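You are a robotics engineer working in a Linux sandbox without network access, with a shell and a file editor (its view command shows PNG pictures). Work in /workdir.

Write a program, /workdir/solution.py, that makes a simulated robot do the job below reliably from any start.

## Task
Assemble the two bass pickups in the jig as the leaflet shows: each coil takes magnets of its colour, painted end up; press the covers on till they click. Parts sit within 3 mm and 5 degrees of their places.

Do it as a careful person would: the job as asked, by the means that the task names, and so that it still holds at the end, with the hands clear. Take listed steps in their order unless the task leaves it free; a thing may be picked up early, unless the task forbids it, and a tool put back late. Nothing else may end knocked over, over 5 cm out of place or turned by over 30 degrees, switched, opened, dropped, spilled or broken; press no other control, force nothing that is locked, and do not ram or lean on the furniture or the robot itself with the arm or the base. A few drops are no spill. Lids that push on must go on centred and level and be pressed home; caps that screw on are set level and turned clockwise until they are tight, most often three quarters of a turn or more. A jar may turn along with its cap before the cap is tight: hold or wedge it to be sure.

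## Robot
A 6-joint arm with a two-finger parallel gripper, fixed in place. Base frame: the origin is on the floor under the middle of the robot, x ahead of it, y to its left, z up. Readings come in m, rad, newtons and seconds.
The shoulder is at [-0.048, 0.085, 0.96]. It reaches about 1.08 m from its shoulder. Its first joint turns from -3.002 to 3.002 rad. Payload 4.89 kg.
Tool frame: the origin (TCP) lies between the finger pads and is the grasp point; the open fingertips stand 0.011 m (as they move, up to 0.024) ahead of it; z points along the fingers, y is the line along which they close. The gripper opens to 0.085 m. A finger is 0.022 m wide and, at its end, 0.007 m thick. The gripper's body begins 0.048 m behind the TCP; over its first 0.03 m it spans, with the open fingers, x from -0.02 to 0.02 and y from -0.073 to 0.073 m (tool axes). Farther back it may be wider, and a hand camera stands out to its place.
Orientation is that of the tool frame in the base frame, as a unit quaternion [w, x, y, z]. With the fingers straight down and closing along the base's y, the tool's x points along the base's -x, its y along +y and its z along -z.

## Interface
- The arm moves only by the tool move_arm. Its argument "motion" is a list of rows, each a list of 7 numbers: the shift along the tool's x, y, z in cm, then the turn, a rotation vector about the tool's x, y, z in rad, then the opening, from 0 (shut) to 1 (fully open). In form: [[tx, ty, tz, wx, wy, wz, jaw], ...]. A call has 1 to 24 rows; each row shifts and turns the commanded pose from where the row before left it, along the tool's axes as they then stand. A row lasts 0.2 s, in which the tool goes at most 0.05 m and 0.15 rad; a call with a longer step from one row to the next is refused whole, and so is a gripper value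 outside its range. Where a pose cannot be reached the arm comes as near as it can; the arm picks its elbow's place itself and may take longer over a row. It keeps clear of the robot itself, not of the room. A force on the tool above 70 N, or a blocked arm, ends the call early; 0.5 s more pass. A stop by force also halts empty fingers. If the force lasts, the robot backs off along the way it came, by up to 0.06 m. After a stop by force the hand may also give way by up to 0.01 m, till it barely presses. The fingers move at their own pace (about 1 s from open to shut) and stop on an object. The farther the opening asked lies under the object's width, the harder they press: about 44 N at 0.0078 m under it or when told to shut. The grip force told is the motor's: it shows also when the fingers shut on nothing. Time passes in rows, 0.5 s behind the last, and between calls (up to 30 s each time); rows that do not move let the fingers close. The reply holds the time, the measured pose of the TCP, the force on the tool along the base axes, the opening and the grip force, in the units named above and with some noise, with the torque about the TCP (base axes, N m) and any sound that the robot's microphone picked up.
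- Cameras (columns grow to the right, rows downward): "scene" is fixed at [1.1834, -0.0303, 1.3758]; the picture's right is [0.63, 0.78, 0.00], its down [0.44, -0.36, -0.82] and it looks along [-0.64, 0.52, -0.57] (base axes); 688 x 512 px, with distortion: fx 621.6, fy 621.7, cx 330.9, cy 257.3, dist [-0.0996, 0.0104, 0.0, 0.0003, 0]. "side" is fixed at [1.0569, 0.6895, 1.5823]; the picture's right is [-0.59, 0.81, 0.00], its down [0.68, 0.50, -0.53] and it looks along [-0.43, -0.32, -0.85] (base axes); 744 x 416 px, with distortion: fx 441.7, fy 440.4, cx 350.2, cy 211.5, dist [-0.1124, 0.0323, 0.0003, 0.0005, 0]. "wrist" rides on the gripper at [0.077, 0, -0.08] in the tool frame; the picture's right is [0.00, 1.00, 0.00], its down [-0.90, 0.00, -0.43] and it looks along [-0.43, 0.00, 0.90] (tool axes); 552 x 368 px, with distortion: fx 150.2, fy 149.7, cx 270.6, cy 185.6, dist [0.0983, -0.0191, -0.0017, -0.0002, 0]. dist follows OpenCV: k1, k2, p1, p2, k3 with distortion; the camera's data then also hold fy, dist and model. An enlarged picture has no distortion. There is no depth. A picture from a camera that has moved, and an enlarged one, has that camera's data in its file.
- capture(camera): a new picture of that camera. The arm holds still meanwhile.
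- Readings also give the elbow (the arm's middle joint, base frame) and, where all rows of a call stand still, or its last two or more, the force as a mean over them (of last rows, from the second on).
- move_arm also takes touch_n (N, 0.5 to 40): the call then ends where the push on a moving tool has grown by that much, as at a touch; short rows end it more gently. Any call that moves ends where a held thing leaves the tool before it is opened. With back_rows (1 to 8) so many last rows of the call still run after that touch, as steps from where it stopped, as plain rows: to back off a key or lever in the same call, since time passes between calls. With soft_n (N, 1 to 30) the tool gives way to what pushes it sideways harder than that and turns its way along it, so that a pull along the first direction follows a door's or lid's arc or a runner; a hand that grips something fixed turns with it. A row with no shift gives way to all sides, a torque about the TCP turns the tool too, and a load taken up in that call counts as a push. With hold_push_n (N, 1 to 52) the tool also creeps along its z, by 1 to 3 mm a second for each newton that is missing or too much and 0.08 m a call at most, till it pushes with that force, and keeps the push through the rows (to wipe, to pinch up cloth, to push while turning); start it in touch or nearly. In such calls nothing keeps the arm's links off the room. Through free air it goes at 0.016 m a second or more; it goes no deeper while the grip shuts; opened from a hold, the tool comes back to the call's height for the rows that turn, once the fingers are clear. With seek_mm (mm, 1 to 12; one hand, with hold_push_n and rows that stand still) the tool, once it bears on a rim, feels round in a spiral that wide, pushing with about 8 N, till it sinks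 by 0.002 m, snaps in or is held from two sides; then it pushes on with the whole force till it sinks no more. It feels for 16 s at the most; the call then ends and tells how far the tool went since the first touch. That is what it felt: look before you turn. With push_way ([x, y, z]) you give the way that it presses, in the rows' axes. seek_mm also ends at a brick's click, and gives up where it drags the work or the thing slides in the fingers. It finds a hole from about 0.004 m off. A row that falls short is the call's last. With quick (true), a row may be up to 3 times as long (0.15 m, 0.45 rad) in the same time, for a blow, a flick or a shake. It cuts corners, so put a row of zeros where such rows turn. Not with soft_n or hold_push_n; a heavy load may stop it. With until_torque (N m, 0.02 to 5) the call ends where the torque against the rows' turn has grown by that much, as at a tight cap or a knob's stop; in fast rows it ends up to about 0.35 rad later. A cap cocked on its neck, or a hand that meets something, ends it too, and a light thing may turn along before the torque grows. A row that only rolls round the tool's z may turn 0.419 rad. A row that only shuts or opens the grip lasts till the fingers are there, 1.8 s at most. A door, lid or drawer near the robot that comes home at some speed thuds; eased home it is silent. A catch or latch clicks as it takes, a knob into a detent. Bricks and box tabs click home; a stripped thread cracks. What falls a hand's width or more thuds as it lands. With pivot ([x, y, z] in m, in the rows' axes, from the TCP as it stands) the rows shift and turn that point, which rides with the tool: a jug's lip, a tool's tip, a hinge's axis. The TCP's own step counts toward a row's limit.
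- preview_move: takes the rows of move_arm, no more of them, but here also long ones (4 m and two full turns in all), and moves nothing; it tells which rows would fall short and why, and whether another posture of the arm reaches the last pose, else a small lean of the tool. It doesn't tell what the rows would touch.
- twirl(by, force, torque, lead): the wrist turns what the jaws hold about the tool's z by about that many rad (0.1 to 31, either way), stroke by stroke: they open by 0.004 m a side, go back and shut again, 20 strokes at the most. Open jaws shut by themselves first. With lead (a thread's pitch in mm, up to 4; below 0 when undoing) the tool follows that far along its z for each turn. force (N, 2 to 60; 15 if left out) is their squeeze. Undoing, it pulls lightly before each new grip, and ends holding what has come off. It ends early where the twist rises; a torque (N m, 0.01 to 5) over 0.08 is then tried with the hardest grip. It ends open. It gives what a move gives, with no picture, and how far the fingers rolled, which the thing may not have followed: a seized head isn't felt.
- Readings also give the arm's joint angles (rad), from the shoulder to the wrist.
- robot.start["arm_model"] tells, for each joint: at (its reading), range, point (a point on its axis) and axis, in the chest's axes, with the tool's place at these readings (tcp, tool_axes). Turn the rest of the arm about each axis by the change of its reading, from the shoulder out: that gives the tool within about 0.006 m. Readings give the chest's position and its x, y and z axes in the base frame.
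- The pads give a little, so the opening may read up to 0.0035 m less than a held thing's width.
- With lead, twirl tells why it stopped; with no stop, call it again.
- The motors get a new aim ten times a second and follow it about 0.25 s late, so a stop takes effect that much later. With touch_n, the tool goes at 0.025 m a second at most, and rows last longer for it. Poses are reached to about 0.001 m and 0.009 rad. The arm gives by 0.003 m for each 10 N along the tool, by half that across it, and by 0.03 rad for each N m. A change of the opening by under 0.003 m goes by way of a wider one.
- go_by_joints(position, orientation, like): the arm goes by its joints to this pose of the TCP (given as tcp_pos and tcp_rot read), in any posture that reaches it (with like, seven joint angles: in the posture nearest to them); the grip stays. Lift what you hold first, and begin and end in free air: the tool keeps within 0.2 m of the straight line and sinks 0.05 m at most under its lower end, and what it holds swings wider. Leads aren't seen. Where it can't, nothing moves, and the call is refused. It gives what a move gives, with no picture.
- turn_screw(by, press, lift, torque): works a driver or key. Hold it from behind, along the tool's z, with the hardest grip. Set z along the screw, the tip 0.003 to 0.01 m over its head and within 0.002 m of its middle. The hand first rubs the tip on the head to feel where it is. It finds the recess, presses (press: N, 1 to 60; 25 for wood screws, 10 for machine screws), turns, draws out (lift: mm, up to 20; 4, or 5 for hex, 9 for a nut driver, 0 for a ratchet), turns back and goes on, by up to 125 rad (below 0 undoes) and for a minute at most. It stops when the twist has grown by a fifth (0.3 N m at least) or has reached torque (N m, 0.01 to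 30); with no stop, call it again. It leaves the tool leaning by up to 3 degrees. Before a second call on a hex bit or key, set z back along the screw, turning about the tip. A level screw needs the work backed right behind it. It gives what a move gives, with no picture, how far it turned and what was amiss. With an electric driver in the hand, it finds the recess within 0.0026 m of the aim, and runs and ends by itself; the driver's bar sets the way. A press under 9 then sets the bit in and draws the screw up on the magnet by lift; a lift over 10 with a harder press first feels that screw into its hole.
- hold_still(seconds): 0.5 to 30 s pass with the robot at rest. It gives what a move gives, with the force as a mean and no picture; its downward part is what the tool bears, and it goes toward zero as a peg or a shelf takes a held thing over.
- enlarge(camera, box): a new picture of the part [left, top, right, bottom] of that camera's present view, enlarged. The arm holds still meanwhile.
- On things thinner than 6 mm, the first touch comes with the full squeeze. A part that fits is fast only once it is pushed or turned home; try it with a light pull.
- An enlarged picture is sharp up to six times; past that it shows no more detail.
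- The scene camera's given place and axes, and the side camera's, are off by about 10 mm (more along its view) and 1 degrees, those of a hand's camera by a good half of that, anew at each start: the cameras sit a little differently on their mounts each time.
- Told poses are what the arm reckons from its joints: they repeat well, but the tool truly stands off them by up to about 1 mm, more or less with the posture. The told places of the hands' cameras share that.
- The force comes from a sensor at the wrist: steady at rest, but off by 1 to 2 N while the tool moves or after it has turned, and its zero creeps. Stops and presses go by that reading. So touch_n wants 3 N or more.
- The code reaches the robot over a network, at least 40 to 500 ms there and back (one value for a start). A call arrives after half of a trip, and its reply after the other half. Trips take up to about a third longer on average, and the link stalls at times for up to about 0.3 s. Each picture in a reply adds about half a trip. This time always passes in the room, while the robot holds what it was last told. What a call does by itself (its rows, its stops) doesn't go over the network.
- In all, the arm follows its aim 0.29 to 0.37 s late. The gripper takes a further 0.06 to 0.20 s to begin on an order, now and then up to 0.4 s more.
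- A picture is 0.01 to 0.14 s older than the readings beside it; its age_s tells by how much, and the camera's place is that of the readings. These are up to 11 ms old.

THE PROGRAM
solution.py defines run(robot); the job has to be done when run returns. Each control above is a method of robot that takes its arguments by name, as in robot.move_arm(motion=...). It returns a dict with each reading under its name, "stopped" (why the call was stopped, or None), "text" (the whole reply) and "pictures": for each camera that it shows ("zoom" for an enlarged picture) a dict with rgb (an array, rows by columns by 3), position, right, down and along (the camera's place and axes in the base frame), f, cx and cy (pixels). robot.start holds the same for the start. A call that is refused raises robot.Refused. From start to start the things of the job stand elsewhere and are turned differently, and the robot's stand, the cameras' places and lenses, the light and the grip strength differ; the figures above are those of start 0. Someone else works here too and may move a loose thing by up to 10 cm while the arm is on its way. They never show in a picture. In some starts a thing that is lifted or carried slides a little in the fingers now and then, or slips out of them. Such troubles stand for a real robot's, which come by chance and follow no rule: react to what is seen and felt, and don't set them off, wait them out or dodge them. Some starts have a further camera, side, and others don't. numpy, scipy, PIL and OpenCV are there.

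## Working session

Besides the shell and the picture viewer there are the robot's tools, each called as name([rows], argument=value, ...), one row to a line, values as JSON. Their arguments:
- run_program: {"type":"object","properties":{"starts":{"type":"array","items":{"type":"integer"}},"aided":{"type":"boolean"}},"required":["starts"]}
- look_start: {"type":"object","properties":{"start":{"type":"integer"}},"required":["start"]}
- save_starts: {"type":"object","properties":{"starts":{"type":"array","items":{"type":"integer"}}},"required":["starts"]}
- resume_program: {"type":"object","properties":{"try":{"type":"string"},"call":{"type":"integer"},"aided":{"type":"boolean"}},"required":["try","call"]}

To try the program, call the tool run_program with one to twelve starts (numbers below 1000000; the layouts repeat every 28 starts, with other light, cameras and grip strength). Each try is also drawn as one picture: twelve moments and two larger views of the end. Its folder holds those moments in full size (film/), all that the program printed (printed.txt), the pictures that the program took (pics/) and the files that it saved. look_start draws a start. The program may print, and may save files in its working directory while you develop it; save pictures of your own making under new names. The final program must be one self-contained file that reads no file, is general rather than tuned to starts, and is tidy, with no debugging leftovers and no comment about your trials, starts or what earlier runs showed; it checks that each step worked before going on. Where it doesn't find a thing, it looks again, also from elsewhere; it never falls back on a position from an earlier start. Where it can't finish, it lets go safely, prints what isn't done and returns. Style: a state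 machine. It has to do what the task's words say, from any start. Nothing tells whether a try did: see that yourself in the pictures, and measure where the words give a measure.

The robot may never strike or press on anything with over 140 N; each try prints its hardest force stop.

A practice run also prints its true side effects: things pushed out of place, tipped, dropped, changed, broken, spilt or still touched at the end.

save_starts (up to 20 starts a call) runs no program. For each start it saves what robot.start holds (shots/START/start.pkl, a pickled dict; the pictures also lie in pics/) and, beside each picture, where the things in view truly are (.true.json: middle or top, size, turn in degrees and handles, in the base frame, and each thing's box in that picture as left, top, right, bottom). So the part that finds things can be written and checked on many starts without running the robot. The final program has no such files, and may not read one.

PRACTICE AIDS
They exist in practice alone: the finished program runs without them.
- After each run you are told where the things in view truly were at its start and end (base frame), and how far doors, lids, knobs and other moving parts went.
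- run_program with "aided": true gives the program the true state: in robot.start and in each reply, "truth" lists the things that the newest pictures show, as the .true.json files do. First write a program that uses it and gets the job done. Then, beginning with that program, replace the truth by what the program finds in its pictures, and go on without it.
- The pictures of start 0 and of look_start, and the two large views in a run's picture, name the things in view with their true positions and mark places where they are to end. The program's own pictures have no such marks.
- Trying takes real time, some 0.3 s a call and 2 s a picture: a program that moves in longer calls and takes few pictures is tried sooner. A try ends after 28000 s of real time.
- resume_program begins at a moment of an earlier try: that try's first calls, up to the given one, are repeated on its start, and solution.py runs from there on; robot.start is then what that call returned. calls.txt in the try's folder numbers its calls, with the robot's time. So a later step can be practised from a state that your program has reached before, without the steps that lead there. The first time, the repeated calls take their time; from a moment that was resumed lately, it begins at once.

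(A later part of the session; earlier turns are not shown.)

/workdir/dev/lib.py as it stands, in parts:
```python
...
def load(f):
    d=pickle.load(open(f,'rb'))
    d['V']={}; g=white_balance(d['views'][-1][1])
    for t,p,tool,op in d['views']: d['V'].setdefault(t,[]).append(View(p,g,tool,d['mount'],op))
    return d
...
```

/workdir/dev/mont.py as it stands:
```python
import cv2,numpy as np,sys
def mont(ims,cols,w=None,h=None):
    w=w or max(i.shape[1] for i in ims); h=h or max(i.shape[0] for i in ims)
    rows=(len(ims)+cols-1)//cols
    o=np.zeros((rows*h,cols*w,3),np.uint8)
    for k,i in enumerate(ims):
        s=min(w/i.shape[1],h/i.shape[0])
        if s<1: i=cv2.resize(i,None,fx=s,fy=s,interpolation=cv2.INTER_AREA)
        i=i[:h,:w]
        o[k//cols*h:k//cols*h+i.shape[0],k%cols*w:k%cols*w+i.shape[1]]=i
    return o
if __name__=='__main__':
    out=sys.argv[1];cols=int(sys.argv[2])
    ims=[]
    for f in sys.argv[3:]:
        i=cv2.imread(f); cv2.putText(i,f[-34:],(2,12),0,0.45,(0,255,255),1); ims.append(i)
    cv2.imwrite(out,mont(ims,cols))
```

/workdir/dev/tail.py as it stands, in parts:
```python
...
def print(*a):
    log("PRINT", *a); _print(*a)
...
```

View /workdir/runs/011_start0/film.png

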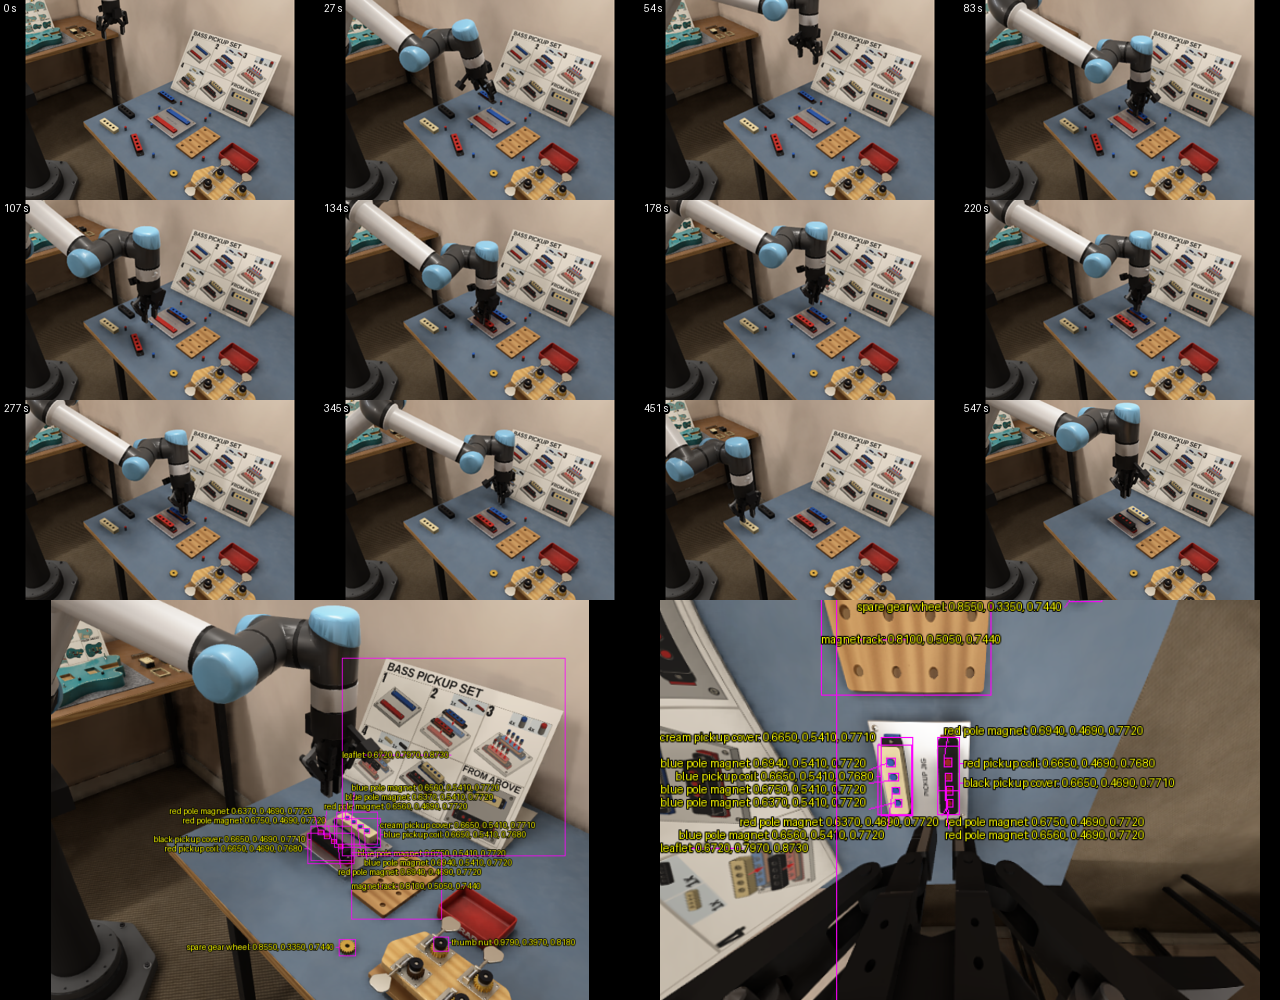

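```bash
cd /workdir && cp solution.py /tmp/first_ok.py; cd runs/011_start0; python ../../dev/mont.py /tmp/m.png 4 dbg_098* dbg_108* dbg_115* dbg_167* dbg_177* dbg_184* dbg_258* dbg_264* dbg_282* dbg_294* dbg_313* dbg_325*; grep -n -i -B1 -A1 snap calls.txt | cut -c1-400 | head
```

```text
(no output)
```

View /tmp/m.png

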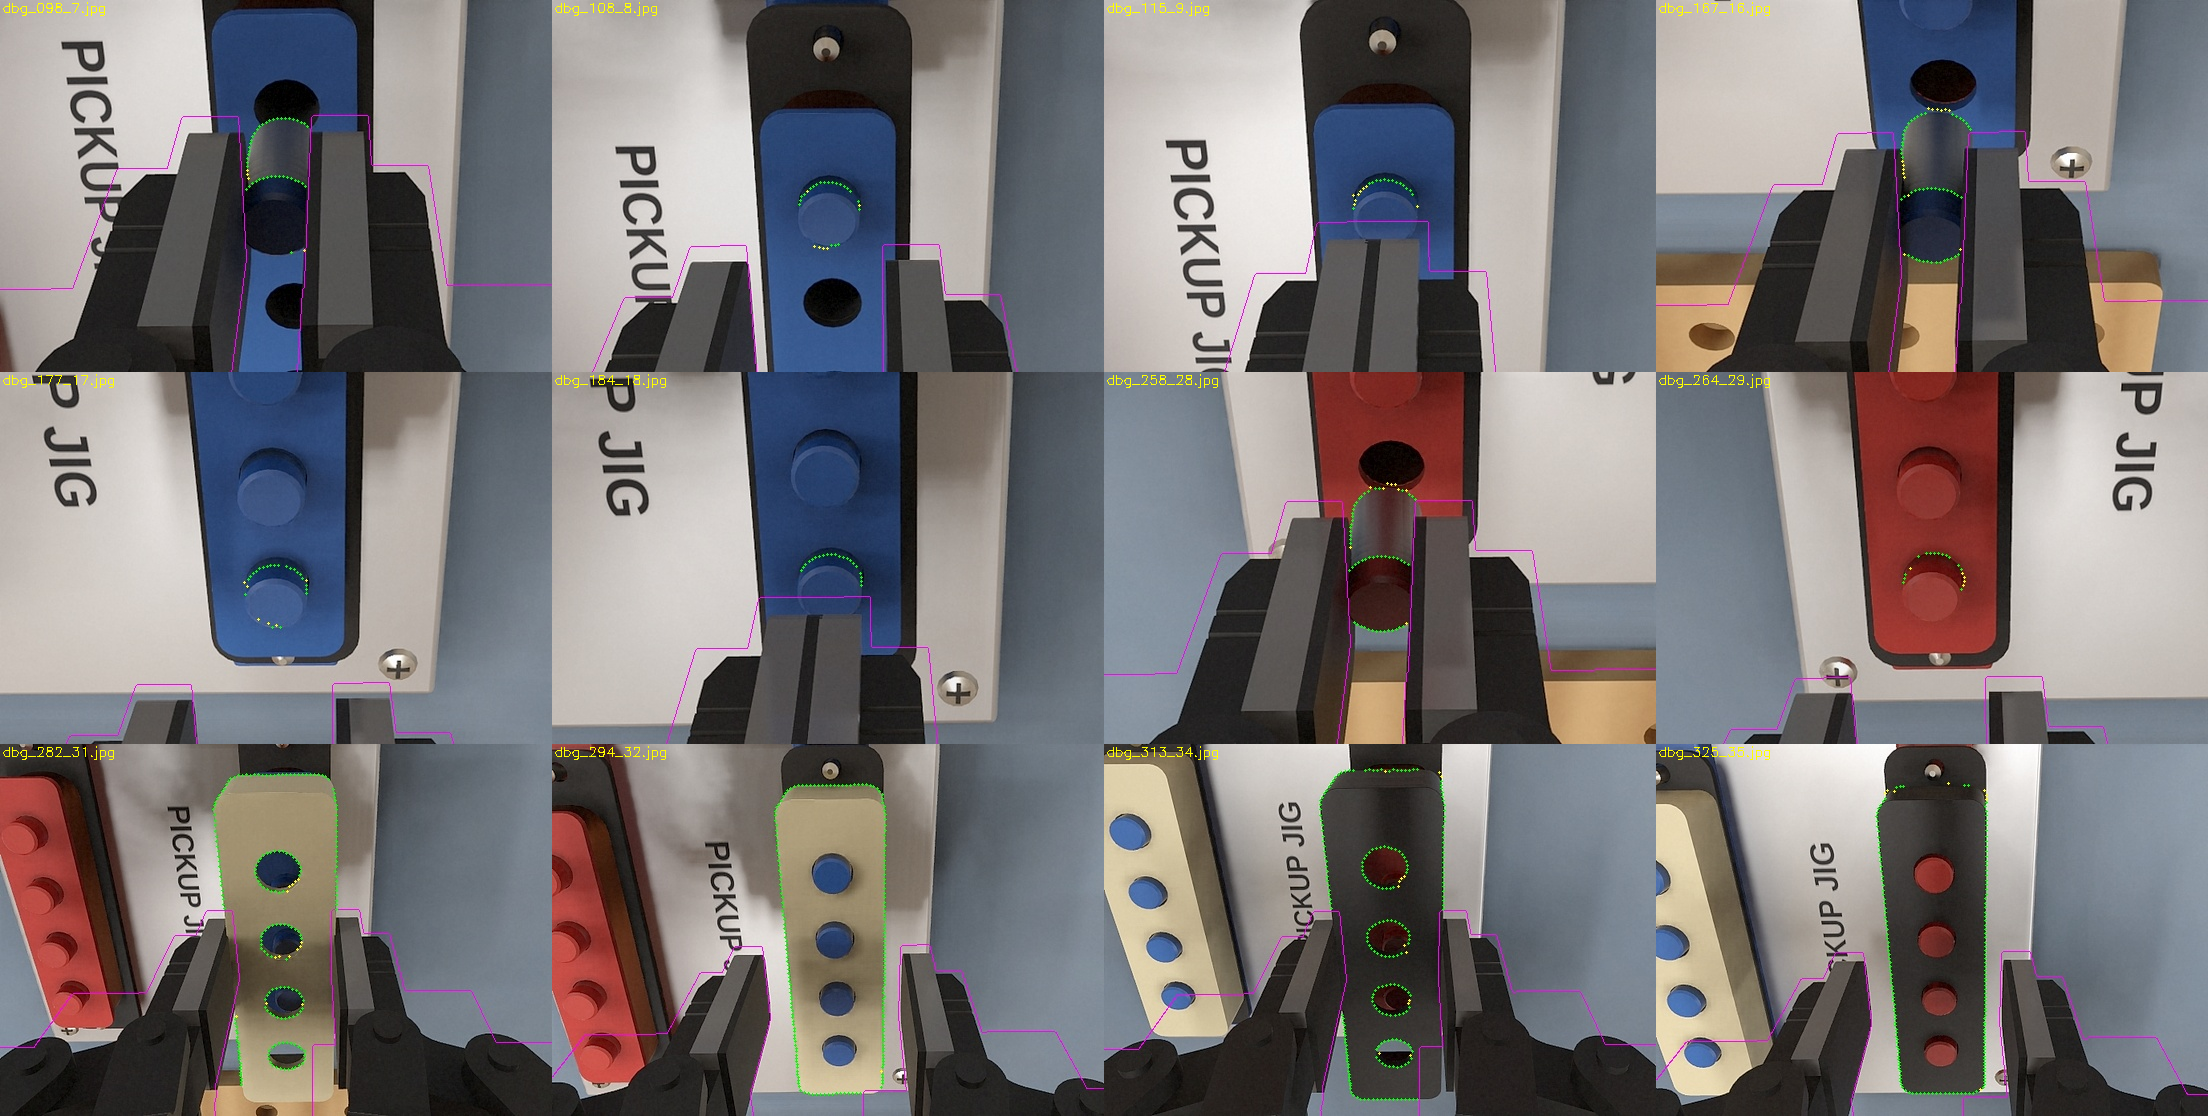

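```bash
cd /workdir && python - <<'E'
import pickle,numpy as np
np.set_printoptions(precision=3,suppress=True)
s=pickle.load(open('shots/0/start.pkl','rb'))
m=s['arm_model']
for k in m: print(k,np.array(m[k]))
for i in range(28):
    s=pickle.load(open(f'shots/{i}/start.pkl','rb')); print(i,s['tcp_pos'],list(s['pictures']),np.array(s['arm_model']['point'][1])+s['chest position'],end=' | ')
E
tail -5 runs/011_start0/calls.txt | cut -c1-200; cat runs/011_start0/printed.txt; nproc
```

```text
at [0.904 0.147 0.    1.757 1.904 1.572 0.904]
range [[-2.967  2.967]
 [-1.658  1.955]
 [ 0.     0.   ]
 [ 0.035  2.862]
 [-1.152  4.765]
 [-2.967  2.967]
 [-3.054  3.054]]
point [[ 0.06   0.     0.   ]
 [-0.048  0.085  0.   ]
 [-0.048  0.085  0.   ]
 [ 0.093  0.053  0.42 ]
 [ 0.322  0.344  0.292]
 [ 0.222  0.423  0.292]
 [ 0.284  0.501  0.192]]
axis [[ 0.     0.     1.   ]
 [-0.786  0.619  0.   ]
 [ 0.     0.     0.   ]
 [-0.786  0.619  0.   ]
 [ 0.786 -0.619  0.   ]
 [-0.619 -0.786 -0.001]
 [ 0.001 -0.    -1.   ]]
slides [False False False False False False False]
tcp [0.284 0.501 0.05 ]
tool_axes [[-1.    -0.    -0.001]
 [-0.     1.    -0.   ]
 [ 0.001 -0.    -1.   ]]
0 [0.2847, 0.5016, 1.0105] ['scene', 'wrist', 'side'] [-0.048  0.086  0.96 ] | 1 [0.1994, 0.4964, 1.0482] ['scene', 'wrist', 'side'] [-0.058  0.071  0.96 ] | 2 [0.56, -0.0262, 1.0738] ['scene', 'wrist', 'side'] [0.104 0.131 0.96 ] | 3 [0.3654, 0.4153, 1.0445] ['scene', 'wrist', 'side'] [-0.026  0.108  0.96 ] | 4 [0.1505, 0.5726, 1.0169] ['scene', 'wrist', 'side'] [-0.068  0.053  0.96 ] | 5 [0.5738, 0.1799, 1.0886] ['scene', 'wrist', 'side'] [0.048 0.138 0.96 ] | 6 [0.585, 0.0526, 0.9988] ['scene', 'wrist', 'side'] [0.082 0.136 0.96 ] | 7 [0.1561, 0.5855, 1.0529] ['scene', 'wrist', 'side'] [-0.068  0.052  0.96 ] | 8 [0.1217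, 0.4721, 1.0181] ['scene', 'wrist', 'side'] [-0.066  0.056  0.96 ] | 9 [0.4796, 0.0076, 0.9938] ['scene', 'wrist', 'side'] [0.102 0.132 0.96 ] | 10 [0.5507, 0.105, 1.0398] ['scene', 'wrist', 'side'] [0.068 0.138 0.96 ] | 11 [0.5709, 0.2971, 1.0157] ['scene', 'wrist', 'side'] [0.019 0.132 0.96 ] | 12 [0.5551, 0.2676, 1.0421] ['scene', 'wrist', 'side'] [0.025 0.134 0.96 ] | 13 [0.5603, -0.1488, 1.0552] ['scene', 'wrist', 'side'] [0.132 0.118 0.96 ] | 14 [0.1111, 0.4576, 1.0645] ['scene', 'wrist', 'side'] [-0.067  0.055  0.96 ] | 15 [0.5622, 0.0681, 0.9987] ['scene', 'wrist', 'side'] [0.078 0.137 0.96 ] | 16 [0.572, 0.271, 1.0679] ['scene', 'wrist', 'side'] [0.025 0.134 0.96 ] | 17 [0.2458, 0.4412, 1.0821] ['scene', 'wrist', 'side'] [-0.047  0.087  0.96 ] | 18 [0.5602, -0.0163, 1.0877] ['scene', 'wrist', 'side'] [0.101 0.132 0.96 ] | 19 [0.5807, 0.134, 1.071] ['scene', 'wrist', 'side'] [0.06  0.138 0.96 ] | 20 [0.5404, 0.1465, 1.0734] ['scene', 'wrist', 'side'] [0.057 0.138 0.96 ] | 21 [0.4204, 0.2042, 1.0112] ['scene', 'wrist', 'side'] [0.034 0.136 0.96 ] | 22 [0.0743, 0.4698, 1.0082] ['scene', 'wrist', 'side'] [-0.071  0.043  0.96 ] | 23 [0.2083, 0.4141, 1.0098] ['scene', 'wrist', 'side'] [-0.05   0.084  0.96 ] | 24 [0.5401, 0.1493, 0.9972] ['scene', 'wrist', 'side'] [0.056 0.138 0.96 ] | 25 [0.585, 0.0285, 0.9851] ['scene', 'wrist', 'side'] [0.088 0.135 0.96 ] | 26 [0.596, 0.1756, 1.0679] ['scene', 'wrist', 'side'] [0.049 0.138 0.96 ] | 27 [0.3846, 0.2114, 1.0782] ['scene', 'wrist', 'side'] [0.029 0.134 0.96 ] | 331 542.2 s move_arm
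332 544.1 s move_arm
333 545.5 s move_arm
334 545.7 s enlarge
335 547.3 s move_arm
2
```

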